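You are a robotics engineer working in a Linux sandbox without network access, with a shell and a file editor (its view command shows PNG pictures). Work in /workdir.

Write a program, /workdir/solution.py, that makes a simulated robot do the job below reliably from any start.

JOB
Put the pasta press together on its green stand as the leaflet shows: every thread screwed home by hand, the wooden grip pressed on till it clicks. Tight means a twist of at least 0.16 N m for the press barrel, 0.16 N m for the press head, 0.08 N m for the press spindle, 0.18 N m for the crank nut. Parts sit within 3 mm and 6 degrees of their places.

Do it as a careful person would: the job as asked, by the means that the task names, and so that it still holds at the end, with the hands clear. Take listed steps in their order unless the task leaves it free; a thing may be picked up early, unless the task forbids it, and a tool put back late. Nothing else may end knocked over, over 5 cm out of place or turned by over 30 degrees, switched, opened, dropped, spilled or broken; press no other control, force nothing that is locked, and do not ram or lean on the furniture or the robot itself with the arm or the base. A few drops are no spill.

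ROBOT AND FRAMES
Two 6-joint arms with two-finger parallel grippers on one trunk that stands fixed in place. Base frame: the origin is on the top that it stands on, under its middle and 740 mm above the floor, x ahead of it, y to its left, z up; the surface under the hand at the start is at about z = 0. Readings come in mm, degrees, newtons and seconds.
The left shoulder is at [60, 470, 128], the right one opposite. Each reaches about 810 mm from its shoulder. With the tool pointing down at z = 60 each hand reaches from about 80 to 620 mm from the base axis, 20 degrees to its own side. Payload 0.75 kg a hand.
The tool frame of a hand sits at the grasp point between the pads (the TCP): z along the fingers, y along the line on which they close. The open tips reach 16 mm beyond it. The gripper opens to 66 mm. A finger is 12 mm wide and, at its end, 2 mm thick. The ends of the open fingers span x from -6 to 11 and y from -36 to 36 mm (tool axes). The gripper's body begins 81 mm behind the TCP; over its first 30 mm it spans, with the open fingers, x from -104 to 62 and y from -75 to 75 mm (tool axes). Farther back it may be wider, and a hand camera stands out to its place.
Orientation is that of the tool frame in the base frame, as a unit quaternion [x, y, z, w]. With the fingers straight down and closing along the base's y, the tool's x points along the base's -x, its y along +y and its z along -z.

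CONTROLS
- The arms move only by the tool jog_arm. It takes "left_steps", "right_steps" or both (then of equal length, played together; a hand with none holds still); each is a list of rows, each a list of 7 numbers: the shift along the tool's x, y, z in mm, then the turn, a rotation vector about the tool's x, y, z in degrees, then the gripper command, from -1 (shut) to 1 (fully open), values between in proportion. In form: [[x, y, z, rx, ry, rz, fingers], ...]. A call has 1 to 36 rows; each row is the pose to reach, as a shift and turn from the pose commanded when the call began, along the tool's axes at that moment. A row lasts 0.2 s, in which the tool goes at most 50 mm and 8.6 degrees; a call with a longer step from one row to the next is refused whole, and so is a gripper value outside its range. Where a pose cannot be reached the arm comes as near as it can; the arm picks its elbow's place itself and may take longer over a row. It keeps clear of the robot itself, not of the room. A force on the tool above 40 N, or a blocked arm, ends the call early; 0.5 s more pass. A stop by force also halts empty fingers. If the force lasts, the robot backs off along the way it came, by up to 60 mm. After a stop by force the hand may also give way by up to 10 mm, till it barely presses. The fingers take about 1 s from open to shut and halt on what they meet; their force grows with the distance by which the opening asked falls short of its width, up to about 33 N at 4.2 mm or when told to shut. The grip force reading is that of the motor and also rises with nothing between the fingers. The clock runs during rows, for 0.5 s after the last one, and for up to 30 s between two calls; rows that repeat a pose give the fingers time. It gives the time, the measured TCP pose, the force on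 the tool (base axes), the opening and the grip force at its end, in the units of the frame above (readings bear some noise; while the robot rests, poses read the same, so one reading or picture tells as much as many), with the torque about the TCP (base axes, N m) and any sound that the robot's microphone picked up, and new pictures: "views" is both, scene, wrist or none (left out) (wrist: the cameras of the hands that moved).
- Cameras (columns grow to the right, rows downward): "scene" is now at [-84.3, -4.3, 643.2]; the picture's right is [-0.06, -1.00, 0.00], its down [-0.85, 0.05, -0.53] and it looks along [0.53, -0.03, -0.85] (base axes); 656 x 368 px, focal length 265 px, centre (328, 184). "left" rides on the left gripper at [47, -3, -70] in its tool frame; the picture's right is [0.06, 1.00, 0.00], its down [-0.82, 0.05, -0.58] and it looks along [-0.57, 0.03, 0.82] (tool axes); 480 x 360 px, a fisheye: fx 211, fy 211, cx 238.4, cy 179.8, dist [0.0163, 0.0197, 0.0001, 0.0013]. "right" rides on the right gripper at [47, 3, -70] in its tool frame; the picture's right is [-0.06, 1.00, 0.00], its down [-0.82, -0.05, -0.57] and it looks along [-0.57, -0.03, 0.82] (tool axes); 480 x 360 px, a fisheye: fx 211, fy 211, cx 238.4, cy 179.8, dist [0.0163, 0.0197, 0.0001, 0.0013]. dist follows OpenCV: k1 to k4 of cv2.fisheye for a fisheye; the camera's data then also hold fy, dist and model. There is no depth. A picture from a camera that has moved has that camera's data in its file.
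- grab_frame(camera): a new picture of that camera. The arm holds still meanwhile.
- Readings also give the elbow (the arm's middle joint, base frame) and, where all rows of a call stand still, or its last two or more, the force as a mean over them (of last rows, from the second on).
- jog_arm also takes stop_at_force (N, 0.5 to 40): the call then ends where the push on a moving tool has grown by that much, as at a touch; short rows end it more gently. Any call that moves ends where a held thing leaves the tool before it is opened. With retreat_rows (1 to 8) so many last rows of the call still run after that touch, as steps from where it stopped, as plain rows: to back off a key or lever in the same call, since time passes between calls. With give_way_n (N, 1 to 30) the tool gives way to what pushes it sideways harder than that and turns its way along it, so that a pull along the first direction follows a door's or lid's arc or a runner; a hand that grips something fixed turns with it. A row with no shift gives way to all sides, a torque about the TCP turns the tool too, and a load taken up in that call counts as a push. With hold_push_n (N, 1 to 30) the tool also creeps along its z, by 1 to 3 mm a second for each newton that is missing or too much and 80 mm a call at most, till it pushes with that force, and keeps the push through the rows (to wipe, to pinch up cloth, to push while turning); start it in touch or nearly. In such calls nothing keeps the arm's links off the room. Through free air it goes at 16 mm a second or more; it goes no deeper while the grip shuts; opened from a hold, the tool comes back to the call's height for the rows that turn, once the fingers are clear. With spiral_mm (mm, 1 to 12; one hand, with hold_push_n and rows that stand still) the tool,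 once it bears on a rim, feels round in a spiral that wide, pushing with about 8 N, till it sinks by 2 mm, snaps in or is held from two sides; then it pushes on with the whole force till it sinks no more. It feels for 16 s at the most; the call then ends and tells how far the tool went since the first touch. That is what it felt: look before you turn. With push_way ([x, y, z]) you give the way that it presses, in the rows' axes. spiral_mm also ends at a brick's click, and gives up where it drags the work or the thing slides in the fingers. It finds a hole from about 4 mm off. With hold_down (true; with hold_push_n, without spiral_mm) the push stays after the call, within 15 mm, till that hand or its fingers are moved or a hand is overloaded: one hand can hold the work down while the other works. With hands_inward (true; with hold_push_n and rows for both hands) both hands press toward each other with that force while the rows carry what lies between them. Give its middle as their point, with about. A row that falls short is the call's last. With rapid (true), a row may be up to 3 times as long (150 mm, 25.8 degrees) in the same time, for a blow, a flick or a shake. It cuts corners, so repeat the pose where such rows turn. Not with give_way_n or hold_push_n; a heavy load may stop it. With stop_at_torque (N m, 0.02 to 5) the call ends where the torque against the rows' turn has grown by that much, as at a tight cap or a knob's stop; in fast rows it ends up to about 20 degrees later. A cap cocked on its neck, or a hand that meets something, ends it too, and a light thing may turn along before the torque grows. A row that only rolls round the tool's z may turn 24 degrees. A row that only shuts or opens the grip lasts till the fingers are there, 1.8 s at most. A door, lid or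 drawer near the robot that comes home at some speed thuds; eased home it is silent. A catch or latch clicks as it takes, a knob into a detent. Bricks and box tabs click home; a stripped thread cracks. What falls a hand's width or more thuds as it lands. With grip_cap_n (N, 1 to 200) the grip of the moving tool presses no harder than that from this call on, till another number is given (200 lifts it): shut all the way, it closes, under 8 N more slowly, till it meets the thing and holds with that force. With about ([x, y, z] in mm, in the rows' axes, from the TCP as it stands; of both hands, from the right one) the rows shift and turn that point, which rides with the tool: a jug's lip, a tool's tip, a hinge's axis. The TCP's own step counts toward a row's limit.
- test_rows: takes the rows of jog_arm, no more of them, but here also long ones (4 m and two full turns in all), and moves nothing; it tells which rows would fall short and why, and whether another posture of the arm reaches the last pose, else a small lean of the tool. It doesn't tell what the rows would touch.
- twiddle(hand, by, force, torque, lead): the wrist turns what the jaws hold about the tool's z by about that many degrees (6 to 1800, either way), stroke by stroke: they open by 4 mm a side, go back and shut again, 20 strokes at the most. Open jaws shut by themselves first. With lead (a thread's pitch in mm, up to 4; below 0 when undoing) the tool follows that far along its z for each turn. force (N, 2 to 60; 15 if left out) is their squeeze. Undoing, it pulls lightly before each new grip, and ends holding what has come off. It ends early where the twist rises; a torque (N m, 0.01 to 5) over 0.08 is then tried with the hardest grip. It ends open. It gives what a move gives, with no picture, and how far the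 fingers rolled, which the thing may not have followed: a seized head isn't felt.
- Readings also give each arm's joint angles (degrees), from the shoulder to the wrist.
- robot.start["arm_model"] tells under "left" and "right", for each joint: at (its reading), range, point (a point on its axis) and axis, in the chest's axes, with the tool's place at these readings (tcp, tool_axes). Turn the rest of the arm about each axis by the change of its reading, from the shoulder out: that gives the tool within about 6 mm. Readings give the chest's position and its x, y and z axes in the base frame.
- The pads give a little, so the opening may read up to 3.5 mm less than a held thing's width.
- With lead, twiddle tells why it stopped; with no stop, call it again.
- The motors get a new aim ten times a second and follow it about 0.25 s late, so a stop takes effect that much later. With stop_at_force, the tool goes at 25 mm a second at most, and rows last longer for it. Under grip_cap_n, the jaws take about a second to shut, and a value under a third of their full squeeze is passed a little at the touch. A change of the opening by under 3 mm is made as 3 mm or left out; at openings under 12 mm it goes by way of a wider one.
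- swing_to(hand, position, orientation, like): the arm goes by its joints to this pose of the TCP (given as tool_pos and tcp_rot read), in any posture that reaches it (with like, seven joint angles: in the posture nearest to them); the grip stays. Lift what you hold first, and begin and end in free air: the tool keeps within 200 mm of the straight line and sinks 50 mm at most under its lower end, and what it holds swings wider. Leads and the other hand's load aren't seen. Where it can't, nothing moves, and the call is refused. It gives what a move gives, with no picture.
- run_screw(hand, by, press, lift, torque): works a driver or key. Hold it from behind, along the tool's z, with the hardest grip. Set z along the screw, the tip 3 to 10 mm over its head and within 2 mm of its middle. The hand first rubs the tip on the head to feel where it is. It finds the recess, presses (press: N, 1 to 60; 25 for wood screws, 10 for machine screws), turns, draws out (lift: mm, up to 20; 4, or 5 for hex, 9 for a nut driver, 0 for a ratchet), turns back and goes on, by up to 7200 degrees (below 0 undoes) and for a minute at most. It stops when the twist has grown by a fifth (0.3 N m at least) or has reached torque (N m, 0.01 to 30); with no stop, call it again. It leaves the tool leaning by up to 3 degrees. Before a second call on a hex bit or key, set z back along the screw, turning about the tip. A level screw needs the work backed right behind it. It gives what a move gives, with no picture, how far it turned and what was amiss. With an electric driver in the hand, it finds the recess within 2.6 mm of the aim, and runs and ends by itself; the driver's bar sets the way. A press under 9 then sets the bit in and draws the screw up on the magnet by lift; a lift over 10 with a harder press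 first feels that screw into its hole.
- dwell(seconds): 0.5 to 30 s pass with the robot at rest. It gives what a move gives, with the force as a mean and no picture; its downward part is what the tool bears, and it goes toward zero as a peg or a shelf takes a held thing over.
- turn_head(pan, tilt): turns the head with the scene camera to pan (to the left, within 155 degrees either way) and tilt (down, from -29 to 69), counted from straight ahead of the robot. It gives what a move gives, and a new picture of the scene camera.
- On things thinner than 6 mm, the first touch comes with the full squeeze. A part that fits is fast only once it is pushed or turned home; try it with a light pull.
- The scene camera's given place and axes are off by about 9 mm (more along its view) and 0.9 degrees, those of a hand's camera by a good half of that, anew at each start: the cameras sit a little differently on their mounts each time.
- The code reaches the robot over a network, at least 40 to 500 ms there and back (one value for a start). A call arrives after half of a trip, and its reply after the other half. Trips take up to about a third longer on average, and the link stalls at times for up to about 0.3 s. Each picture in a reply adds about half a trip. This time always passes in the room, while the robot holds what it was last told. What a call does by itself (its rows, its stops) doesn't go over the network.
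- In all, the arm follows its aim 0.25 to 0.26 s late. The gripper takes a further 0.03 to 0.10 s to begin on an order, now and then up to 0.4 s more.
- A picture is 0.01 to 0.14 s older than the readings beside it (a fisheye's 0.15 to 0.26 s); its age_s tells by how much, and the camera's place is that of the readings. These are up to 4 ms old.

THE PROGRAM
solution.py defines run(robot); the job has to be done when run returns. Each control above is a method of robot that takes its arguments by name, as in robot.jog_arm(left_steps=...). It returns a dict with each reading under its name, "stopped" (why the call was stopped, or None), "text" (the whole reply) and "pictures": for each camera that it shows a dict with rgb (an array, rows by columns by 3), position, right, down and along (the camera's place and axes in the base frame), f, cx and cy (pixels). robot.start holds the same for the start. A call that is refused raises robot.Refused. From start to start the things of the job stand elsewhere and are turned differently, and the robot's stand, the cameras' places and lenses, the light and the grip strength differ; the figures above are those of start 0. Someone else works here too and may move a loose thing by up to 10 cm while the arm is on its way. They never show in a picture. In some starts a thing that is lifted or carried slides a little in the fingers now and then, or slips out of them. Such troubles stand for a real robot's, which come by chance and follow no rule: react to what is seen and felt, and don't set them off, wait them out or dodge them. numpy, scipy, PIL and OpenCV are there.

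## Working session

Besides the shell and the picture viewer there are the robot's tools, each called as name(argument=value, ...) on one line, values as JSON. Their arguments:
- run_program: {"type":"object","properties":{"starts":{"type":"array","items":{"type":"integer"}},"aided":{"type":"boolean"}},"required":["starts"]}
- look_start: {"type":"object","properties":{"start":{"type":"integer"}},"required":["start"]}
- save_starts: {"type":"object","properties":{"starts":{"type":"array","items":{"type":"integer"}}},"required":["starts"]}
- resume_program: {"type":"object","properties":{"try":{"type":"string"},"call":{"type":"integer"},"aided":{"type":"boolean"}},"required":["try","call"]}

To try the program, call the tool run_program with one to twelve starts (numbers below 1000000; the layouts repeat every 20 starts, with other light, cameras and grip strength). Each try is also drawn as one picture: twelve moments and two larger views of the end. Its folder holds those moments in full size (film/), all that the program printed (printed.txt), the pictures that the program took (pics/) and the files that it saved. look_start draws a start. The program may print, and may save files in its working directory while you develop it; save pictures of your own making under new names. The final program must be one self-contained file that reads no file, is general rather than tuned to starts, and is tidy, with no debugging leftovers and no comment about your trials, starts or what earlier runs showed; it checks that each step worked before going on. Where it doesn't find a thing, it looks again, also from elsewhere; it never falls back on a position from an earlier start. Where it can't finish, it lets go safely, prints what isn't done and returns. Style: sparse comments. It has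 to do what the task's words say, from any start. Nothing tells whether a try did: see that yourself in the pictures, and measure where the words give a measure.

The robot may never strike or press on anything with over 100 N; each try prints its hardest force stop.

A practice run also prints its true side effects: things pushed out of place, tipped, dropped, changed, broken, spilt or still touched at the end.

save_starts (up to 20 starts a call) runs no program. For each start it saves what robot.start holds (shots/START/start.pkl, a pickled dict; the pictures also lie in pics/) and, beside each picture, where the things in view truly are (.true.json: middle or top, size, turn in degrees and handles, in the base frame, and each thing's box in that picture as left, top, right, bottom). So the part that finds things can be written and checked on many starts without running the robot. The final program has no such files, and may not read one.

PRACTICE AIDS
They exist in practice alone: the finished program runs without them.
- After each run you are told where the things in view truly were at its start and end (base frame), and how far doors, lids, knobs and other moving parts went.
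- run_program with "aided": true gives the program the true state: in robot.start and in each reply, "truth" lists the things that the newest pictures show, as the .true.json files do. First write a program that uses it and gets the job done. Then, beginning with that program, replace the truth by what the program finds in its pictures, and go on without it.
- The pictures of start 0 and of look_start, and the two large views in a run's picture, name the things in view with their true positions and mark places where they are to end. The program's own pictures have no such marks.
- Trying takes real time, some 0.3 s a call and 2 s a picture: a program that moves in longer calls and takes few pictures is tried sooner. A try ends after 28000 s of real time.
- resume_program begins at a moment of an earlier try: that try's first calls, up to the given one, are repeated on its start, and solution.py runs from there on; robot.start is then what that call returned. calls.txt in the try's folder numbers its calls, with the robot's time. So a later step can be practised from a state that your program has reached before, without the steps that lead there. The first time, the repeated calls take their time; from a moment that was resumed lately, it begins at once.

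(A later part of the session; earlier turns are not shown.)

View /workdir/v/a.png

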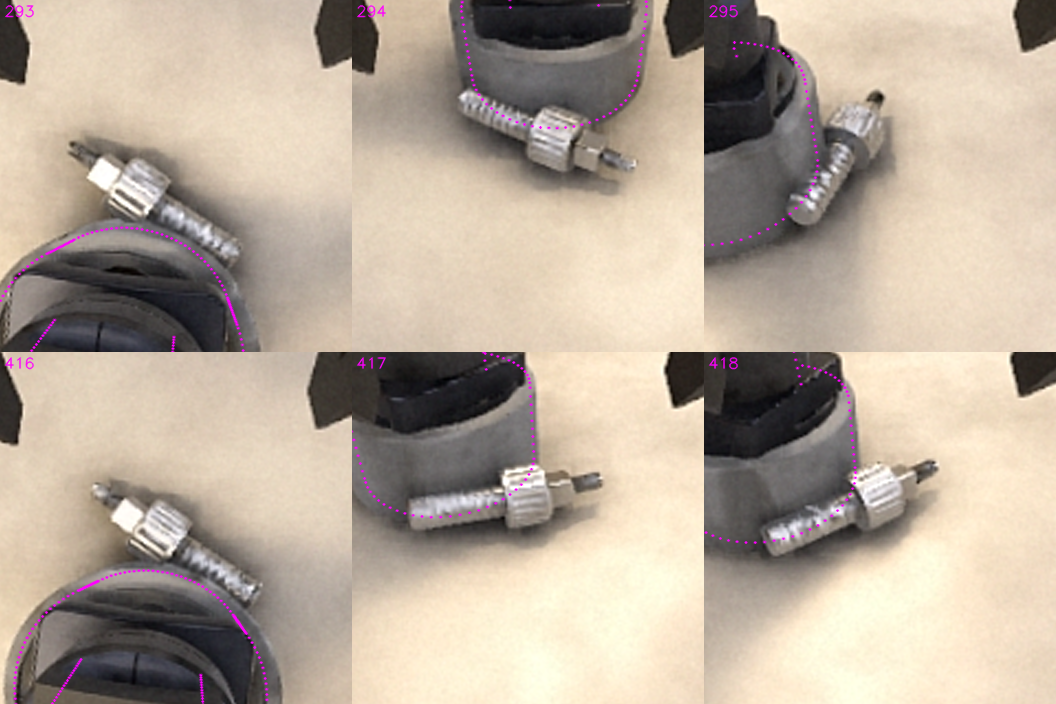

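```bash
cd /workdir; ls; ls dev; wc -l dev/m*.py
```

```text
dev
pics
runs
shots
solution.py
start0
v
__pycache__
arm0.py
ba.py
bad.pkl
boot.py
build.py
chaos.py
data3.pkl
det.pkl
devtools.py
drop.py
dry.py
ed.py
exp.py
full.py
k42.pkl
kin.py
logger.py
look.py
m1_geometry.py
m2_shapes.py
m3_vision.py
m4_motion.py
m5_survey.py
m6_handling.py
m7_assembly.py
models0.py
nut.py
old
peck.py
res.py
sheet.py
slides.py
sp.pkl
t1.py
t10.py
t11.py
t12.py
t13.py
t14.py
t15.py
t16.py
t17.py
t18.py
t19.py
t2.py
t20.py
t21.py
t22.py
t23.py
t24.py
t25.py
t26.py
t27.py
t28.py
t29.py
t3.py
t30.py
t31.py
t32.py
t33.py
t34.py
t35.py
t36.py
t37.py
t38.py
t39.py
t4.py
t5.py
t6.py
t7.py
t8.py
t9.py
tracer.py
turns.py
vis0.py
   141 dev/m1_geometry.py
   200 dev/m2_shapes.py
   394 dev/m3_vision.py
   329 dev/m4_motion.py
   213 dev/m5_survey.py
   324 dev/m6_handling.py
   428 dev/m7_assembly.py
    31 dev/models0.py
  2060 total
```

```bash
cd /workdir; cat dev/m1_geometry.py dev/m2_shapes.py
```

```text
from collections import namedtuple
from contextlib import suppress
from functools import lru_cache
from itertools import product

import cv2
import numpy as np
from scipy.optimize import least_squares
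from scipy.spatial import ConvexHull
from scipy.spatial.transform import Rotation

DEG = np.pi / 180
UP = np.array([0.0, 0.0, 1.0])


# ---------------------------------------------------------------- poses and kinematics

def unit(v):
    return v / np.maximum(np.linalg.norm(v, axis=-1, keepdims=True), 1e-9)


def wrap(angle, period=2 * np.pi):
    return (angle + period / 2) % period - period / 2


def rx(a):
    c, s = np.cos(a), np.sin(a)
    return np.array([[1, 0, 0], [0, c, -s], [0, s, c]])


def ry(a):
    c, s = np.cos(a), np.sin(a)
    return np.array([[c, 0, s], [0, 1, 0], [-s, 0, c]])


def rz(a):
    c, s = np.cos(a), np.sin(a)
    return np.array([[c, -s, 0], [s, c, 0], [0, 0, 1]])


def rotation(vector):
    return cv2.Rodrigues(np.array(vector, float))[0]


def frame(p=(0, 0, 0), R=np.eye(3)):
    T = np.eye(4)
    T[:3, :3], T[:3, 3] = R, p
    return T


def inv(T):
    return frame(-T[:3, :3].T @ T[:3, 3], T[:3, :3].T)


def carry(T, X):
    return np.asarray(X, float) @ T[:3, :3].T + T[:3, 3]


def shifted(T, by):
    return frame(T[:3, 3] + by, T[:3, :3])


def backed(T, by):
    return shifted(T, -by * T[:3, 2])


def nudged(T, twist):
    """T shifted and turned about its own origin, in the outer frame's axes."""
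    return frame(T[:3, 3] + twist[:3], rotation(twist[3:]) @ T[:3, :3])


def between(A, B):
    """The twist that nudges A into B."""
    return np.r_[B[:3, 3] - A[:3, 3], Rotation.from_matrix(B[:3, :3] @ A[:3, :3].T).as_rotvec()]


def spun(T, centre, angle):
    """T turned about the vertical through centre."""
    return frame(centre + rz(angle) @ (T[:3, 3] - centre), rz(angle) @ T[:3, :3])


def yaw_of(T):
    return np.arctan2(T[1, 0] - T[0, 1], T[0, 0] + T[1, 1])


def tilt_of(T):
    return np.arccos(np.clip(T[2, 2], -1, 1))


def pointing(azimuth, lean):
    """Fingers down, their tips leaning toward the azimuth."""
    return rz(azimuth) @ ry(np.pi - lean)


SIDE = {'left': 1.0, 'right': -1.0}
UPPER_ARM, FOREARM, HAND, BEND = 305.94, 300.0, 199.75, 11.31 * DEG
JOINT_LOW = np.array([-170, -95, 28, -165, 18, -168]) * DEG
JOINT_HIGH = np.array([170, 65, 160, 165, 121, 168]) * DEG


def shoulder(hand):
    return np.array([60.0, 470.0 * SIDE[hand], 128.0])


class Linkage:
    """An arm's kinematics, in its usual elbow-up posture."""

    def __init__(self, hand, shift=0.0):
        self.mirror, self.base = -SIDE[hand], shoulder(hand) + shift

    def chain(self, q):
        """The tool's pose, a point on each joint's axis, and the axes."""
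        m, base = self.mirror, self.base
        turret = rz(m * q[0])
        elbow = base + turret @ ry(q[1] + BEND)[:, 2] * UPPER_ARM
        fore = turret @ ry(q[1] + q[2]) @ rz(m * q[3])
        wrist = elbow + fore[:, 2] * FOREARM
        R = fore @ ry(q[4]) @ rz(m * q[5])
        axes = np.array([m * UP, turret[:, 1], turret[:, 1], m * fore[:, 2], fore[:, 1], m * R[:, 2]])
        return frame(wrist + R[:, 2] * HAND, R), np.array([base, base, elbow, elbow, wrist, wrist]), axes

    def forward(self, q):
        return self.chain(q)[0]

    def heel(self, q):
        """The upper arm's corner behind the elbow."""
        return self.base + rz(self.mirror * q[0]) @ ry(q[1])[:, 2] * UPPER_ARM * np.cos(BEND)

    def inverse(self, T):
        m, d = self.mirror, T[:3, 3] - T[:3, 2] * HAND - self.base
        c = np.clip((d @ d - UPPER_ARM ** 2 - FOREARM ** 2) / (2 * UPPER_ARM * FOREARM), -1, 1)
        bend, azimuth = np.arccos(c), np.arctan2(d[1], d[0])
        rise = np.arctan2(np.hypot(d[0], d[1]), d[2]) - np.arctan2(FOREARM * np.sin(bend), UPPER_ARM + FOREARM * c)
        M = (rz(azimuth) @ ry(rise + bend)).T @ T[:3, :3]
        return np.array([m * azimuth, rise - BEND, bend + BEND, m * np.arctan2(M[1, 2], M[0, 2]),
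                         np.arccos(np.clip(M[2, 2], -1, 1)), m * np.arctan2(M[2, 1], -M[2, 0])])


def leeway(q):
    """How far the joints are from the ends of their useful range."""
    return np.minimum(q - JOINT_LOW, JOINT_HIGH - q).min()
from m1_geometry import *


# ---------------------------------------------------------------- shapes, for seeing and for keeping clear

def stretch(a, b, out, step):
    n = max(1, int(np.linalg.norm(b - a) / step))
    return a + (b - a) * ((np.arange(n) + 0.5) / n)[:, None], np.tile(unit(b - a), (n, 1)), np.tile(out, (n, 1))


def circle(x, y, r, z, step):
    a = np.linspace(0, 2 * np.pi, max(10, int(2 * np.pi * r / step)), endpoint=False)
    out = np.stack([np.cos(a), np.sin(a), 0 * a], 1)
    return out * r + [x, y, z], np.stack([-out[:, 1], out[:, 0], 0 * a], 1), out


class Hull:
    def __init__(self, corners):
        corners = np.array(corners, float)
        hull = ConvexHull(corners)
        N = hull.equations[:, :3]
        self.planes, self.faces = np.unique(hull.equations.round(6), axis=0), corners[hull.simplices]
        self.edges = [(*corners[np.delete(hull.simplices[i], k)], N[i], N[j])
                      for i, near in enumerate(hull.neighbors) for k, j in enumerate(near)
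                      if j > i and N[i] @ N[j] < 0.999]

    def enter(self, eye, rays):
        rate, gap = rays @ self.planes[:, :3].T, -(self.planes[:, :3] @ eye + self.planes[:, 3])
        t = gap / np.where(np.abs(rate) < 1e-9, 1e-9, rate)
        first, last = np.where(rate < 0, t, 0).max(1), np.where(rate >= 0, t, np.inf).min(1)
        return np.where((first <= last) & (last > 0), first, np.inf)

    def outline(self, eye, step):
        for a, b, m, n in self.edges:
            if (m @ (eye - a) > 0) != (n @ (eye - a) > 0):
                yield stretch(a, b, m + n, step)

    def distance(self, X):
        return (X @ self.planes[:, :3].T + self.planes[:, 3]).max(1)

    def points(self, step):
        found = []
        for face in self.faces:
            a, b, c = np.roll(face, -1 - np.argmax(np.linalg.norm(face - np.roll(face, 1, 0), axis=1)), 0)
            n, m = (int(np.linalg.norm(v - a) / step) + 1 for v in (b, c))
            found += [a + (b - a) * i / n + (c - a) * j / m
                      for i in range(n + 1) for j in range(m + 1) if i * m + j * n <= n * m]
        return np.array(found)


class Cone:
    def __init__(self, r0, z0, r1, z1, x=0):
        self.r0, self.z0, self.r1, self.z1, self.x = r0, z0, r1, z1, x
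        self.slope = (r1 - r0) / (z1 - z0)

    def radius(self, z):
        return self.r0 + self.slope * (z - self.z0)

    def enter(self, eye, rays):
        dz = np.where(np.abs(rays[:, 2]) < 1e-9, 1e-9, rays[:, 2])
        first, last = np.sort([(self.z0 - eye[2]) / dz, (self.z1 - eye[2]) / dz], axis=0)
        first = np.maximum(first, 0)
        x, y, r = eye[0] - self.x, eye[1], self.radius(eye[2])
        A = rays[:, 0] ** 2 + rays[:, 1] ** 2 - (self.slope * dz) ** 2 + 1e-12
        B = x * rays[:, 0] + y * rays[:, 1] - r * self.slope * dz
        C = x * x + y * y - r * r
        root = B * B - A * C
        side = np.where(root >= 0, (-B - np.sqrt(np.abs(root))) / A, np.inf)
        t = np.where(A * first ** 2 + 2 * B * first + C <= 0, first, side)
        return np.where((t >= first) & (t <= last), t, np.inf)

    def outline(self, eye, step):
        for r, z, cap in ((self.r0, self.z0, -1), (self.r1, self.z1, 1)):
            X, along, out = circle(self.x, 0, r, z, step)
            side = unit(out - self.slope * UP)
            keep = (((eye - X) * side).sum(1) > 0) != (cap * (eye[2] - z) > 0)
            yield X[keep], along[keep], side[keep] + cap * UP
        x, y = eye[0] - self.x, eye[1]
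        ratio = self.radius(eye[2]) / max(np.hypot(x, y), 1e-9)
        if abs(ratio) < 1:
            for a in np.arctan2(y, x) + np.arccos(ratio) * np.array([-1, 1]):
                out = np.array([np.cos(a), np.sin(a), 0])
                yield stretch(out * self.r0 + [self.x, 0, self.z0], out * self.r1 + [self.x, 0, self.z1],
                              out - self.slope * UP, step)

    def distance(self, X):
        side = np.hypot(X[:, 0] - self.x, X[:, 1]) - self.radius(np.clip(X[:, 2], self.z0, self.z1))
        end = np.maximum(self.z0 - X[:, 2], X[:, 2] - self.z1)
        return np.where((side > 0) & (end > 0), np.hypot(side, end), np.maximum(side, end))

    def points(self, step):
        heights = np.linspace(self.z0, self.z1, int((self.z1 - self.z0) / step) + 2)
        return np.vstack([circle(self.x, 0, self.radius(z), z, step)[0] for z in heights])


def turned(*profile):
    return [Cone(*a, *b) for a, b in zip(profile, profile[1:]) if b[1] > a[1]]


def box(x0, x1, y0, y1, z0, z1):
    return Hull([(x, y, z) for x in (x0, x1) for y in (y0, y1) for z in (z0, z1)])


class Shape:
    """Convex pieces, with rings and lines drawn on them. Blind pieces hide things but show no edges.
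    The hands stay off a shape by its margin."""

    def __init__(self, pieces, rings=(), lines=(), blind=(), step=18, middle=None, margin=0):
        self.pieces, self.rings, self.lines, self.margin = list(pieces), rings, lines, margin
        self.solids = self.pieces + list(blind)
        self.cloud = np.unique(np.vstack([piece.points(step) for piece in self.solids]).round(1), axis=0)
        self.middle = np.array(middle, float) if middle else (self.cloud.min(0) + self.cloud.max(0)) / 2
        self.size = np.linalg.norm(self.cloud - self.middle, axis=1).max() + 1 + margin

    def enter(self, eye, rays):
        return np.min([piece.enter(eye, rays) for piece in self.solids], axis=0)

    def distance(self, X):
        return np.min([piece.distance(X) for piece in self.solids], axis=0)

    def outline(self, eye, step):
        """Visible edge points, their directions, their outward normals, and which lie on the silhouette."""
        rims = [s for piece in self.pieces for s in piece.outline(eye, step)]
        marks = [circle(*ring, step) for ring in self.rings]
        marks += [stretch(np.array(a, float), np.array(b, float), np.ones(3), step) for a, b in self.lines]
        X, along, out = (np.concatenate(a) for a in zip(*rims, *marks))
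        drawn = np.arange(len(X)) >= sum(len(s[0]) for s in rims)
        normal = unit(np.cross(X - eye, along))
        normal *= np.where((normal * out).sum(1) < 0, -1, 1)[:, None]
        far = np.linalg.norm(X - eye, axis=1)
        behind = self.enter(eye, unit(X + np.where(drawn[:, None], 0, 0.4) * normal - eye))
        keep = behind > far + np.where(drawn, -1, 8)
        return X[keep], along[keep], normal[keep], np.isinf(behind[keep])


def fingertips(gap):
    """The fingers' edges near their tips, as the hand's own camera sees them."""
    trace = np.array([(13.8, 13.4, -10), (8.8, 1.2, 15.9), (8.8, 0, 15.9), (-1.25, 0, 15.9), (-10.3, 2.5, -10)])
    sides = [(trace + [0, gap / 2, 0]) * [1, side, 1] for side in (-1, 1)]
    return Shape([], lines=[(t[i], t[i + 1]) for t in sides for i in (0, 2, 3)], blind=[box(-1, 1, -1, 1, -1, 1)])


@lru_cache(None)
def fingers(gap):
    tip, middle = (16.3, (-1.7, 9.2), (-0.3, 1.7)), (-10, (-11, 14.3), (2, 13.9))
    root, rail = (-45, (-28, 22), (4, 28)), (-76, (-34, 24), (4, 30))
    return Shape([Hull([(x, side * (gap / 2 + y), z) for z, xs, ys in sections for x in xs for y in ys])
                  for side in (-1, 1) for sections in ((tip, middle), (middle, root), (root, rail))], step=14)


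GRIPPER = Shape([box(-34, 34, -77, 77, -105, -75), box(-37, 28, -36, 36, -215, -105),
                 box(-117, -34, -32, 32, -130, -95), box(34, 64, -12, 12, -92, -66)], step=24)


def corners(half, z):
    return [(half, half, z), (-half, half, z), (-half, -half, z), (half, -half, z)]


def loop(points):
    return list(zip(points, points[1:] + points[:1]))


CRANK_THROW = 76.3
SQUARE = Shape([], blind=[box(-5.25, 5.25, -5.25, 5.25, 59, 70), Cone(3.9, 70, 3.9, 84.3)],
               lines=loop(corners(5.25, 59)) + loop(corners(5.25, 70)) + list(zip(corners(5.25, 59), corners(5.25, 70))))
SHAPES = {
    'die': Shape(turned((19.9, 0), (20.65, 0.7), (20.65, 15.3), (19.9, 16))),
    'barrel': Shape(turned((29.7, 0), (29.7, 12.5), (22.6, 29.2), (22.6, 55.7), (23.2, 55.7), (23.2, 85),
                           (23.3, 85), (23.3, 104.7))),
    'piston': Shape(turned((17.7, 0), (18.7, 1), (18.7, 61), (17.7, 62))),
    'head': Shape(turned((28, 0), (28.7, 0.7), (28.7, 18.7), (25.5, 21.1), (13.1, 21.1), (13.1, 33.8)),
                  rings=[(0, 0, 7.9, 33.8)]),
    'spindle': Shape(turned((5.6, 0), (6.6, 1.5), (6.6, 40.4), (12.5, 40.4), (12.5, 57.8), (11.6, 58.7))
                     + turned((3.8, 70.3), (3.8, 83.8), (3.2, 84.6)), blind=turned((7.2, 58.7), (7.2, 70.3))),
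    'crank': Shape([Cone(14.9, 0, 14.9, 12), Cone(3.8, 9, 3.8, 34, x=CRANK_THROW),
                    Hull([(x, y * side, z) for x, y in ((0, 8.9), (85.5, 8.9), (88, 6.4)) for side in (-1, 1) for z in (0, 9)])],
                   lines=loop(corners(6.1, 12)), middle=(34, 0, 6)),
    'nut': Shape(turned((11.7, 0), (12.7, 1), (12.7, 13), (11.7, 14)), rings=[(0, 0, 3.6, 14)]),
    'grip': Shape(turned((8.3, 0), (9.6, 15), (12.2, 34.4), (11.8, 45.5), (8.2, 52))),
    'holder': Shape(turned((30.6, 0), (31.6, 1), (31.6, 31), (30.6, 32)), rings=[(0, 0, 7.4, 32)]),
    'stand': Shape([box(-59.05, 59.05, -86.9, 86.9, 0, 10.2), Cone(25.4, 82.4, 25.4, 94), Cone(40, 68.2, 40, 82.4),
                    box(-18.6, 18.6, 53.5, 68.8, 10.2, 81), box(-18.6, 18.6, -68.8, -53.5, 10.2, 81)],
                   rings=[(x, y, 7, 12.4) for x in (-46.15, 46.15) for y in (-74.15, 74.15)],
                   blind=[box(-15, 15, -60, 60, 68.2, 82.4)]),
    'leaflet': Shape([Hull([(x + dx, y, z) for x, z in ((0, 0), (135, 265)) for dx in (0, 3) for y in (-210, 210)])]),
    'mast': Shape([Cone(45, 0, 45, 42), Hull([(x + dx, y, z) for x, z in ((0, 0), (-70, 640))
                                              for dx in (-20, 20) for y in (-20, 20)])], margin=11),
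    'column': Shape(turned((31, 0), (31, 200), (16, 200), (16, 260))),
    'forearm': Shape(turned((38, 0), (38, FOREARM)), step=60),
    'foot': Shape(turned((100, 0), (100, 15), (60, 15), (60, 60), (75, 90), (75, 210)), margin=10),
}
SHAPES['bridge'] = Shape(SHAPES['stand'].solids[1:])


@lru_cache(None)
def at_rest(name, pitch, roll=0):
    """A thing's pose when it is turned by these degrees and touches the table, its middle over the origin."""
    shape, R = SHAPES[name], ry(pitch * DEG) @ rx(roll * DEG)
    lowest = min((piece.points(4) @ R[2]).min() for piece in shape.solids)
    return frame((*-(R @ shape.middle)[:2], -lowest), R)
```

```bash
cd /workdir; cat dev/m3_vision.py
```

```text
from m2_shapes import *


# ---------------------------------------------------------------- pictures

def sample(image, uv):
    flat = np.asarray(uv, np.float32).reshape(len(uv), -1, 2)
    found = cv2.remap(image, flat[..., 0], flat[..., 1], cv2.INTER_LINEAR, borderMode=cv2.BORDER_REPLICATE)
    return found.reshape(*uv.shape[:-1], -1)


class View:
    """A picture of a hand's camera, placed by the arm's calibration."""

    def __init__(self, arm, picture):
        self.arm, self.rgb, self.q, self.gap = arm, picture['rgb'], arm.read_joints, arm.gap
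        self.focal = np.array([picture['f'], picture['fy']])
        self.centre = np.array([picture['cx'], picture['cy']])
        self.bend = np.array([*picture['dist'][::-1], 1.0])
        self.fingers = fingers(round(self.gap))
        r, g, b = np.moveaxis(self.rgb.astype(np.float32) / 130, 2, 0)
        self.features = np.dstack([(r + g + b) / 3, 1.6 * (r - g), 0.8 * (r + g) - 1.6 * b])
        self.place()
        self.load = [(SHAPES[arm.held], self.tool @ inv(arm.grasp))] if arm.held else []
        self.masks = colours(self)

    def place(self):
        self.tool = self.arm.links.forward(self.q + self.arm.errors[:6])
        self.pose = self.tool @ nudged(self.arm.mount, self.arm.errors[6:12])
        self.eye = self.pose[:3, 3]

    def project(self, X):
        v = (np.asarray(X, float) - self.eye) @ self.pose[:3, :3]
        r = np.maximum(np.hypot(v[..., 0], v[..., 1]), 1e-9)
        angle = np.arctan2(r, v[..., 2])
        return v[..., :2] * (angle * np.polyval(self.bend, angle ** 2) / r)[..., None] * self.focal + self.centre

    def rays(self, uv):
        m = (np.asarray(uv, float) - self.centre) / self.focal
        angle = r = np.maximum(np.hypot(m[..., 0], m[..., 1]), 1e-9)
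        for _ in range(8):
            angle = r / np.polyval(self.bend, angle ** 2)
        return np.concatenate([m * (np.sin(angle) / r)[..., None], np.cos(angle)[..., None]], -1) @ self.pose[:3, :3].T

    def point_at(self, uv, z):
        rays = self.rays(uv)
        return self.eye + rays * (z - self.eye[2]) / np.minimum(rays[..., 2:], -1e-3)

    def inside(self, uv):
        corner = np.array(self.rgb.shape[1::-1])
        return ((uv > 3) & (uv < corner - 4)).all(-1) & (np.linalg.norm(uv - self.centre, axis=-1) < 222)

    def depth(self, rays, bodies):
        """How far each ray runs before it meets one of the (shape, pose) bodies."""
        depth = np.full(len(rays), np.inf)
        for shape, T in bodies:
            to = carry(T, shape.middle) - self.eye
            near = rays @ to > np.sqrt(to @ to - shape.size ** 2) if to @ to > shape.size ** 2 else depth > 0
            if near.any():
                depth[near] = np.minimum(depth[near], shape.enter(carry(inv(T), self.eye), rays[near] @ T[:3, :3]))
        return depth

    def free(self, bodies, above=-1e6):
        """A mask of the pixels that show neither the fingers, nor their load, nor these bodies above a height."""
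        height, width = self.rgb.shape[:2]
        grid = np.dstack(np.meshgrid(np.arange(1.5, width, 4), np.arange(1.5, height, 4)))
        uv = grid.reshape(-1, 2)
        depth = self.depth(self.rays(uv), [*bodies, *self.load, (self.fingers, self.tool)])
        free = self.inside(uv) & (depth > np.linalg.norm(self.point_at(uv, above) - self.eye, axis=1))
        return cv2.resize(free.reshape(grid.shape[:2]).astype(np.float32), (width, height))

    def step(self, shape, T, spacing=3.2):
        return spacing * np.linalg.norm(carry(T, shape.middle) - self.eye) / self.focal[0]

    def contour(self, shape, T, others, spacing=3.2):
        """The edges that this view shows of a body: points, pixels moved per mm, pixels, normals, silhouette."""
        X, along, out, outer = shape.outline(carry(inv(T), self.eye), self.step(shape, T, spacing))
        X, along, out = carry(T, X), along @ T[:3, :3].T, out @ T[:3, :3].T
        uv, far = self.project(X), np.linalg.norm(X - self.eye, axis=1)
        keep = self.inside(uv)
        for side in (-1, 1):
            keep &= self.depth(unit(X + side * out * far[:, None] / 130 - self.eye), others) > far - 1 + 3 * (side > 0)
        normal = unit(self.project(X + 0.1 * along) - uv)[:, ::-1] * [1, -1]
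        gain = ((self.project(X + 0.1 * out) - uv) * normal).sum(1)[:, None] * 10
        return X[keep], (out * np.abs(gain))[keep], uv[keep], (normal * np.sign(gain))[keep], outer[keep]

    def edges(self, uv, normal, reach):
        """Offsets and weights of the edges found along each normal."""
        s = np.arange(-reach - 1, reach + 1.01, 0.5)
        across = (normal[:, ::-1] * [1, -1])[:, None, None] * np.array([-1.3, 0, 1.3])[:, None]
        f = sample(self.features, uv[:, None, None] + s[:, None, None] * normal[:, None, None] + across).mean(2)
        slope = np.linalg.norm(f[:, 3:-1] - f[:, 1:-3], axis=2)
        a, b, c = slope[:, :-2], slope[:, 1:-1], slope[:, 2:]
        offset = s[3:-3] + 0.25 * np.clip((c - a) / np.maximum(2 * b - a - c, 1e-6), -1, 1)
        weight = b ** 3 / (b ** 2 + 0.05 ** 2) / np.maximum(slope.max(1, keepdims=True), 1e-6)
        return offset, weight * ((b >= a) & (b > c))


def spread(shift, turn, axes=np.eye(3), about=(0, 0, 0)):
    """Columns of twists that say how far a pose may be off: mm along the axes, degrees about them through a point."""
    basis = np.zeros((6, 6))
    basis[:3, :3], basis[3:, 3:] = axes * shift, axes * turn * DEG
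    basis[:3, 3:] = np.cross(about, basis[3:, 3:].T).T
    return basis


class Fit:
    """A body's pose, fitted to the edges in a view or a list of views, from a guess with a given spread."""

    def __init__(self, views, shape, guess, basis, others=(), reach=6, hidden=True):
        self.views = views if isinstance(views, list) else [views]
        self.view, self.camera, self.shape, self.pose = self.views[0], self.views[0].pose, shape, guess
        self.hiding = {view: list(others) + [(view.fingers, view.tool)] * hidden for view in self.views}
        self.score, self.count, self.covariance, self.surprise = 0.0, 0, basis @ basis.T, np.inf
        x = np.zeros(basis.shape[1])
        for span in [r for r in (24, 12, 6) if r <= reach] + [3, 3]:
            found = [(X, gain, *view.edges(uv, normal, span))
                     for view, (X, gain, uv, normal, _) in self.contours() if len(X) >= 8]
            if not found:
                return
            X, gain, offset, weight = map(np.concatenate, zip(*found))
            J = np.hstack([gain, np.cross(X - self.pose[:3, 3], gain)]) @ basis
            step = np.zeros(len(x))
            for width in span * np.array([0.55, 0.42, 0.33, 0.27]):
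                p = weight * np.exp(-0.5 * ((offset - (J @ step)[:, None]) / width) ** 2)
                total = p.sum(1)
                trust = total / (total + 0.08) / width ** 2 / 3
                H = (J.T * trust) @ J + np.eye(len(x))
                step = np.linalg.solve(H, (J.T * trust) @ ((p * offset).sum(1) / np.maximum(total, 1e-9)) - x)
            x += step
            self.pose = nudged(guess, basis @ x)
        self.score, self.count = np.minimum(total * 1.5, 1).mean(), len(X)
        self.covariance, self.surprise = basis @ np.linalg.solve(H, basis.T), np.linalg.norm(x)

    def contours(self):
        return [(view, view.contour(self.shape, self.pose, self.hiding[view])) for view in self.views]


def fuse(fits):
    """The mean pose of several fits, each trusted where it is sure."""
    floor = spread(0.5, 0.2)
    weights = [np.linalg.inv(fit.covariance + floor @ floor) for fit in fits]
    pull = sum(w @ between(fits[0].pose, fit.pose) for w, fit in zip(weights, fits))
    return nudged(fits[0].pose, np.linalg.solve(sum(weights), pull))


# ---------------------------------------------------------------- finding things

# Each loose thing's colour, and the ways it comes to rest, as pitch or (pitch, roll): the usual one first.
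LOOSE = {
    'die': ('copper', [(0,), (90,)]),
    'barrel': ('brass', [(94,), (0,), (180,)]),
    'piston': ('blue', [(0,), (90,)]),
    'head': ('brass', [(0,), (90,), (134,), (180,)]),
    'spindle': ('steel', [(90,)]),
    'crank': ('red', [(0,), (6, 90), (6, -90), (-14, 180)]),
    'nut': ('brass', [(0,), (90,)]),
    'grip': ('brown', [(83.6,), (0,), (180,)]),
    'holder': ('wood', [(0,)]),
}


def over_table(X):
    return (np.abs(X[..., :2] - [320, 0]) < [400, 600]).all(-1)


def colours(view):
    """Masks of the colours of the job's things, judged against the table's colour."""
    f = np.log(cv2.GaussianBlur(view.rgb, (0, 0), 0.7).astype(np.float32) + 6)
    light, red, blue = f.mean(2), f[..., 0] - f[..., 1], f[..., 2] - f[..., 1]
    grid = np.dstack(np.meshgrid(np.arange(0, f.shape[1], 6), np.arange(0, f.shape[0], 6))).reshape(-1, 2)
    ground = view.inside(grid) & over_table(view.point_at(grid, 0))
    u, v = grid[ground if ground.sum() > 200 else view.inside(grid)].T
    table = light[v, u] >= np.percentile(light[v, u], 70)
    light, red, blue = (c - np.median(c[v[table], u[table]]) for c in (light, red, blue))
    slope = [cv2.Sobel(light, cv2.CV_32F, *order, scale=1 / 8) for order in ((1, 0), (0, 1))]
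    shine = cv2.morphologyEx(light, cv2.MORPH_TOPHAT, cv2.getStructuringElement(cv2.MORPH_ELLIPSE, (9, 9)))
    glint = (np.hypot(*[s - cv2.medianBlur(s, 5) for s in slope]) / 0.057 + shine / 0.34) ** 2
    coppery = (red > 0.33) & (red > -0.6 * blue) | (red > 0.12) & (view.rgb[..., 0] > 244)
    plain = (np.abs(red) < 0.2) & (blue > -0.25)
    return {
        'brass': (blue < -0.36) & (red > 0.0) & (red < -0.6 * blue) & (light > -1.9),
        'copper': coppery & (blue < -0.15) & (red < -2.2 * blue) & (light > -1.3),
        'red': (red > 0.45) & (red > -2.5 * blue),
        'blue': (blue > 0.25) & (red < -0.15) & (light > -1.7),
        'brown': (red > 0.15) & (red < 0.7) & (blue < 0.03) & (red > -1.0 * blue) & (light < -0.5),
        'wood': (red > 0.07) & (red < 0.35) & (blue < -0.08) & (blue > -0.42) & (light > -1.1),
        'green': (red < -0.12) & (blue < 0.12) & (light < -0.4),
        'steel': glint / (glint + 1) * plain,
    }


def patches(mask, least=12):
    """Pixel coordinates of each patch in a mask."""
    mask = cv2.morphologyEx(mask.astype(np.uint8), cv2.MORPH_OPEN, np.ones((3, 3)))
    count, labels, stats, _ = cv2.connectedComponentsWithStats(cv2.morphologyEx(mask, cv2.MORPH_CLOSE, np.ones((3, 3))))
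    return [np.argwhere(labels == i)[:, ::-1] for i in range(1, count) if stats[i, cv2.CC_STAT_AREA] >= least]


def share(view, colour, uv):
    """The share of these pixels that show a colour."""
    uv = uv[view.inside(uv)]
    return sample(view.masks[colour].astype(np.float32), uv).mean() if len(uv) else 0.0


def spot_stand(view):
    """The best fit of the stand round a brass ring on green, in a view that may be off by degrees."""
    fits = []
    for patch in patches(view.masks['brass'], 30):
        ring = view.point_at(patch, 90)
        centre = (ring.min(0) + ring.max(0)) / 2
        if not 38 < np.ptp(ring, axis=0).max() < 80 or not over_table(centre):
            continue
        if share(view, 'green', view.project(circle(*centre[:2], 34, 82, 8)[0])) < 0.45:
            continue
        for yaw in np.array([0, 15, -15, 30, -30, 45, -45, 60, -60, 75, -75, 90]) * DEG:
            fits.append(Fit(view, SHAPES['stand'], frame(centre * [1, 1, 0], rz(yaw)), spread(10, (4, 4, 6)), reach=12))
            if fits[-1].score > 0.7:
                break
    return max(fits, key=lambda fit: fit.score * min(1, fit.count / 150), default=None)


def spot_leaflet(views, others):
    """The leaflet's pose: a search for its pale face before a darker ground, then a fit of its edges."""
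    grid = np.stack(np.meshgrid(np.arange(380, 660, 12.0), np.arange(-330, 331, 12.0), np.arange(-20, 21, 5) * DEG), -1)
    grid = grid.reshape(-1, 3)
    edge = [(y, 1.0, 0, 1) for y in np.linspace(-190, 190, 7)]
    edge += [(210 * side, t, side, 0) for side in (-1, 1) for t in (0.5, 0.7, 0.9)]
    votes = np.zeros(len(grid))
    for view in views:
        grey = np.log(cv2.GaussianBlur(view.features[..., 0], (0, 0), 1.5) + 0.05)
        free = view.free(others)
        shades = []
        for out in (-9, 9):
            x, y, z = np.transpose([(135 * (t + up * out / 297), y + side * out, 265 * (t + up * out / 297))
                                    for y, t, side, up in edge])
            c, s = np.cos(grid[:, 2:]), np.sin(grid[:, 2:])
            uv = view.project(np.stack([grid[:, :1] + c * x - s * y, grid[:, 1:2] + s * x + c * y, z + 0 * c], -1))
            shades.append(np.where(sample(free, uv)[..., 0] > 0.99, sample(grey, uv)[..., 0], np.nan))
        votes += np.nansum(np.clip(shades[0] - shades[1], 0, 0.5) - 0.2, axis=1)
    x, y, yaw = grid[np.argmax(votes)]
    pose = frame((x, y, 0), rz(yaw))
    for reach in (12, 6):
        fits = [Fit(view, SHAPES['leaflet'], pose, spread((8, 8, 0.5), (0.2, 0.5, 3)), others, reach) for view in views]
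        fits = [fit for fit in fits if fit.score > 0.6]
        if sum(fit.count for fit in fits) < 150:
            return None
        pose = fuse(fits)
    return pose


def likeness(name, fit):
    """How well a fit's edges and colours match a thing, and how much of the thing is in view."""
    colour, contrasts, counts, whole = LOOSE[name][0], [], [], 0
    for view, (_, _, uv, normal, outer) in fit.contours():
        whole += len(fit.shape.outline(carry(inv(fit.pose), view.eye), view.step(fit.shape, fit.pose))[0])
        uv, normal = uv[outer], normal[outer]
        contrasts.append(share(view, colour, uv - 2.5 * normal) - share(view, colour, uv + 3 * normal))
        counts.append(len(uv))
    if sum(counts) < 6:
        return 0.0, 0.0
    return fit.score * np.clip(0.4 + np.average(contrasts, weights=counts), 0, 1), fit.count / whole


def blots(view, name, free, height, least=0.9):
    """Where patches of a thing's colour and size meet a level, each as points."""
    for patch in patches(view.masks[LOOSE[name][0]] & (free > 0.5)):
        ground = view.point_at(patch, height)
        far = np.linalg.norm(ground.mean(0) - view.eye)
        width = np.linalg.norm(np.ptp(patch, axis=0)) * far / view.focal[0]
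        if over_table(ground.mean(0)) and far < 560 and least < width / SHAPES[name].size < 3.2:
            yield ground


def spot(view, name, others, free):
    """Fits of a thing, resting the usual way, at the patches of its colour, with their likeness."""
    shape, rest, found = SHAPES[name], at_rest(name, *LOOSE[name][1][0]), []
    for ground in blots(view, name, free, 6 if name == 'crank' else carry(rest, shape.middle)[2]):
        centre, long = ground.mean(0), np.linalg.eigh(np.cov(ground[:, :2].T))[1][:, 1]
        for yaw in np.arctan2(long[1], long[0]) + np.array([0, np.pi] if rest[2, 2] < 1 or name == 'crank' else [0]):
            guess = frame(centre * [1, 1, 0], rz(yaw)) @ rest
            fit = Fit(view, shape, guess, spread((6, 6, 0.7), (0.2, 0.2, 10), about=centre - guess[:3, 3]), others,
                      reach=12 if np.linalg.norm(centre - view.eye) < 260 else 6)
            like, part = likeness(name, fit)
            found.append((like * min(1, part + 0.25), fit))
    return found


def spot_anyhow(views, name, others, place, slope):
    """The likeness and pose of a thing that lies in any way on a place, from close views.
    The slope tells how far aside its middle is for each mm of its height."""
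    shape, found = SHAPES[name], [(0.0, None)]
    for way in LOOSE[name][1] + [(25,)] * (name in ('die', 'head', 'nut')):
        rest, plain = at_rest(name, *way), name != 'crank' and way[0] % 180 == 0
        for yaw in np.arange(0, 1 if plain else 360, 20 if shape.size > 40 else 30) * DEG:
            guess = frame(place + slope * carry(rest, shape.middle)[2], rz(yaw)) @ rest
            for slack in (1, 0.5):
                basis = spread(slack * np.array([7, 7, 2]), slack * np.array([7, 7, 12]), about=guess[:3, :3] @ shape.middle)
                fit = Fit(views, shape, guess, basis, others, reach=12 * slack)
                like, part = likeness(name, fit)
                lowest = carry(fit.pose, shape.cloud)[:, 2].min() - place[2]
                afloat = np.interp(lowest, (-8, -3, 4, 20), (0, 1, 1, 0.8))
                found.append((like * min(1, part + 0.5) * afloat, fit.pose))
                if like < 0.4:
                    break
                guess = fit.pose
    return max(found, key=lambda result: result[0])


def spot_spindle(views, others, floor, centre, half, yaws, cell=2.0):
    """The spindle mirrors the table, so it is found by its glints, in a map drawn from all views.
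    Print has glints too, but not its outline."""
    def correlate(image, template):
        return cv2.matchTemplate(image.astype(np.float32), template.astype(np.float32), cv2.TM_CCORR)

    xs, ys = (middle + np.arange(-side - 52, side + 52.1, cell) for middle, side in zip(centre, half))
    ground = np.dstack(np.meshgrid(xs, ys, 12.5))
    ground[..., 2] += floor(ground)
    chart, weights = 0, 0.01
    for view in views:
        uv, far = view.project(ground), np.linalg.norm(ground - view.eye, axis=2)
        free = sample(cv2.erode(view.free(others, 22), np.ones((7, 7))), uv)[..., 0] * view.inside(uv)
        weight = free * (250 * (view.eye[2] - 12.5) / far ** 2) ** 4
        glints = cv2.GaussianBlur(view.masks['steel'], (0, 0), 0.8 * view.focal[0] / far.min())
        chart, weights = chart + weight * sample(glints, uv)[..., 0], weights + weight
    chart = chart / weights
    x, y = np.meshgrid(*[np.arange(-52, 52.1, cell)] * 2)
    poses, matches, found = [frame(R=rz(yaw) @ ry(np.pi / 2)) @ frame((0, 0, -42)) for yaw in yaws], [], [(0.0, frame())]
    for pose in poses:
        local = carry(inv(pose), np.stack([x, y, 0 * x], -1).reshape(-1, 3))
        gap = SHAPES['spindle'].distance(local)
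        look = np.interp(gap, [-2, 2, 7], [1, 0.25, 0]) * np.interp(local[:, 2], [38, 42, 70, 74], [1, 0.7, 0.7, 0.5])
        look, near = look.reshape(x.shape), gap.reshape(x.shape) < 14
        look = (look - look[near].mean()) * near
        power = np.maximum(correlate(chart ** 2, near) - correlate(chart, near) ** 2 / near.sum(), 0)
        matches.append(correlate(chart, look / np.linalg.norm(look)) / np.sqrt(power + 0.06 ** 2 * near.sum()))
    best, turn = np.max(matches, axis=0), np.argmax(matches, axis=0)
    while best.max() > max(0.45, *(like for like, _ in found)):
        j, i = np.unravel_index(best.argmax(), best.shape)
        pose = shifted(poses[turn[j, i]], (xs[i] + 52, ys[j] + 52, 12.5))
        pose = shifted(pose, floor(carry(pose, (0, 0, 50))) * UP)
        outline = Fit(views, SHAPES['spindle'], pose, spread((2, 2, 0.8), (0.3, 0.3, 3), about=42 * pose[:3, 2]), others)
        found.append((best[j, i] * min(1, outline.score / 0.55), pose))
        cv2.circle(best, (int(i), int(j)), int(30 / cell), 0, -1)
    return max(found, key=lambda result: result[0])


def square_yaw(sightings):
    """The turn of the spindle's square, from the sharpness of its edges in several (view, spindle's place)."""
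    yaws, shifts = np.arange(0, 90, 1.5) * DEG, np.dstack(np.meshgrid(*[np.arange(-1.5, 1.6, 0.5)] * 2)).reshape(-1, 1, 2)
    votes = np.zeros(len(yaws))
    for view, place in sightings:
        for i, yaw in enumerate(yaws):
            _, _, uv, normal, _ = view.contour(SQUARE, frame(place, rz(yaw)), [(view.fingers, view.tool)], 1.3)
            sides = [sample(view.features, uv + shifts + side * normal)[..., 0] for side in (-0.7, 0.7)]
            votes[i] += np.sqrt(np.abs(sides[0] - sides[1])).mean(1).max()
    peak = np.maximum(votes - np.percentile(votes, 75), 0)
    return np.angle(peak @ np.exp(4j * yaws)) / 4


# ---------------------------------------------------------------- calibration

# Likely sizes of an arm's errors: joint offsets, the camera mount's shift and turn, the base's shift.
ERROR_SIZE = np.r_[np.array([0.8, 0.5, 0.5, 2.5, 2.5, 2.5]) * DEG, 5, 5, 5, np.full(3, 0.5 * DEG), 8, 6, 1.5]


def calibrate(arms, stand, stand_fits, tip_fits):
    """Solves for each arm's errors, and returns the stand's pose."""
    def sighting(fit, shift, turn):
        noise = spread(shift, turn, about=fit.camera[:3, 3] - fit.pose[:3, 3])
        weight = np.linalg.inv(np.linalg.cholesky(fit.covariance + noise @ noise.T))
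        return fit.view, fit.camera, fit.pose, weight

    def unpack(x):
        errors = {arm: x[3 + 15 * i:18 + 15 * i] * ERROR_SIZE for i, arm in enumerate(arms)}
        return errors, nudged(stand, np.array([x[0] * 30, x[1] * 30, 0, 0, 0, x[2] * 0.1]))

    def misfit(x):
        errors, place = unpack(x)
        mounts = {arm: inv(nudged(arm.mount, errors[arm][6:12])) for arm in arms}
        out = [x]
        for view, camera, seen, weight in stands:
            tool = Linkage(view.arm.hand, errors[view.arm][12:]).forward(view.q + errors[view.arm][:6])
            out.append(weight @ between(seen, camera @ mounts[view.arm] @ inv(tool) @ place))
        for view, camera, seen, weight in tips:
            out.append(weight @ between(seen, camera @ mounts[view.arm]))
        return np.concatenate(out)

    stands, tips = [sighting(fit, 0.4, 0.09) for fit in stand_fits], [sighting(fit, 0.2, 0.1) for fit in tip_fits]
    start = np.concatenate([np.zeros(3)] + [arm.errors / ERROR_SIZE for arm in arms])
    errors, place = unpack(least_squares(misfit, start, loss='soft_l1', f_scale=2, max_nfev=12).x)
    for arm in arms:
        arm.correct(errors[arm])
    return place
```

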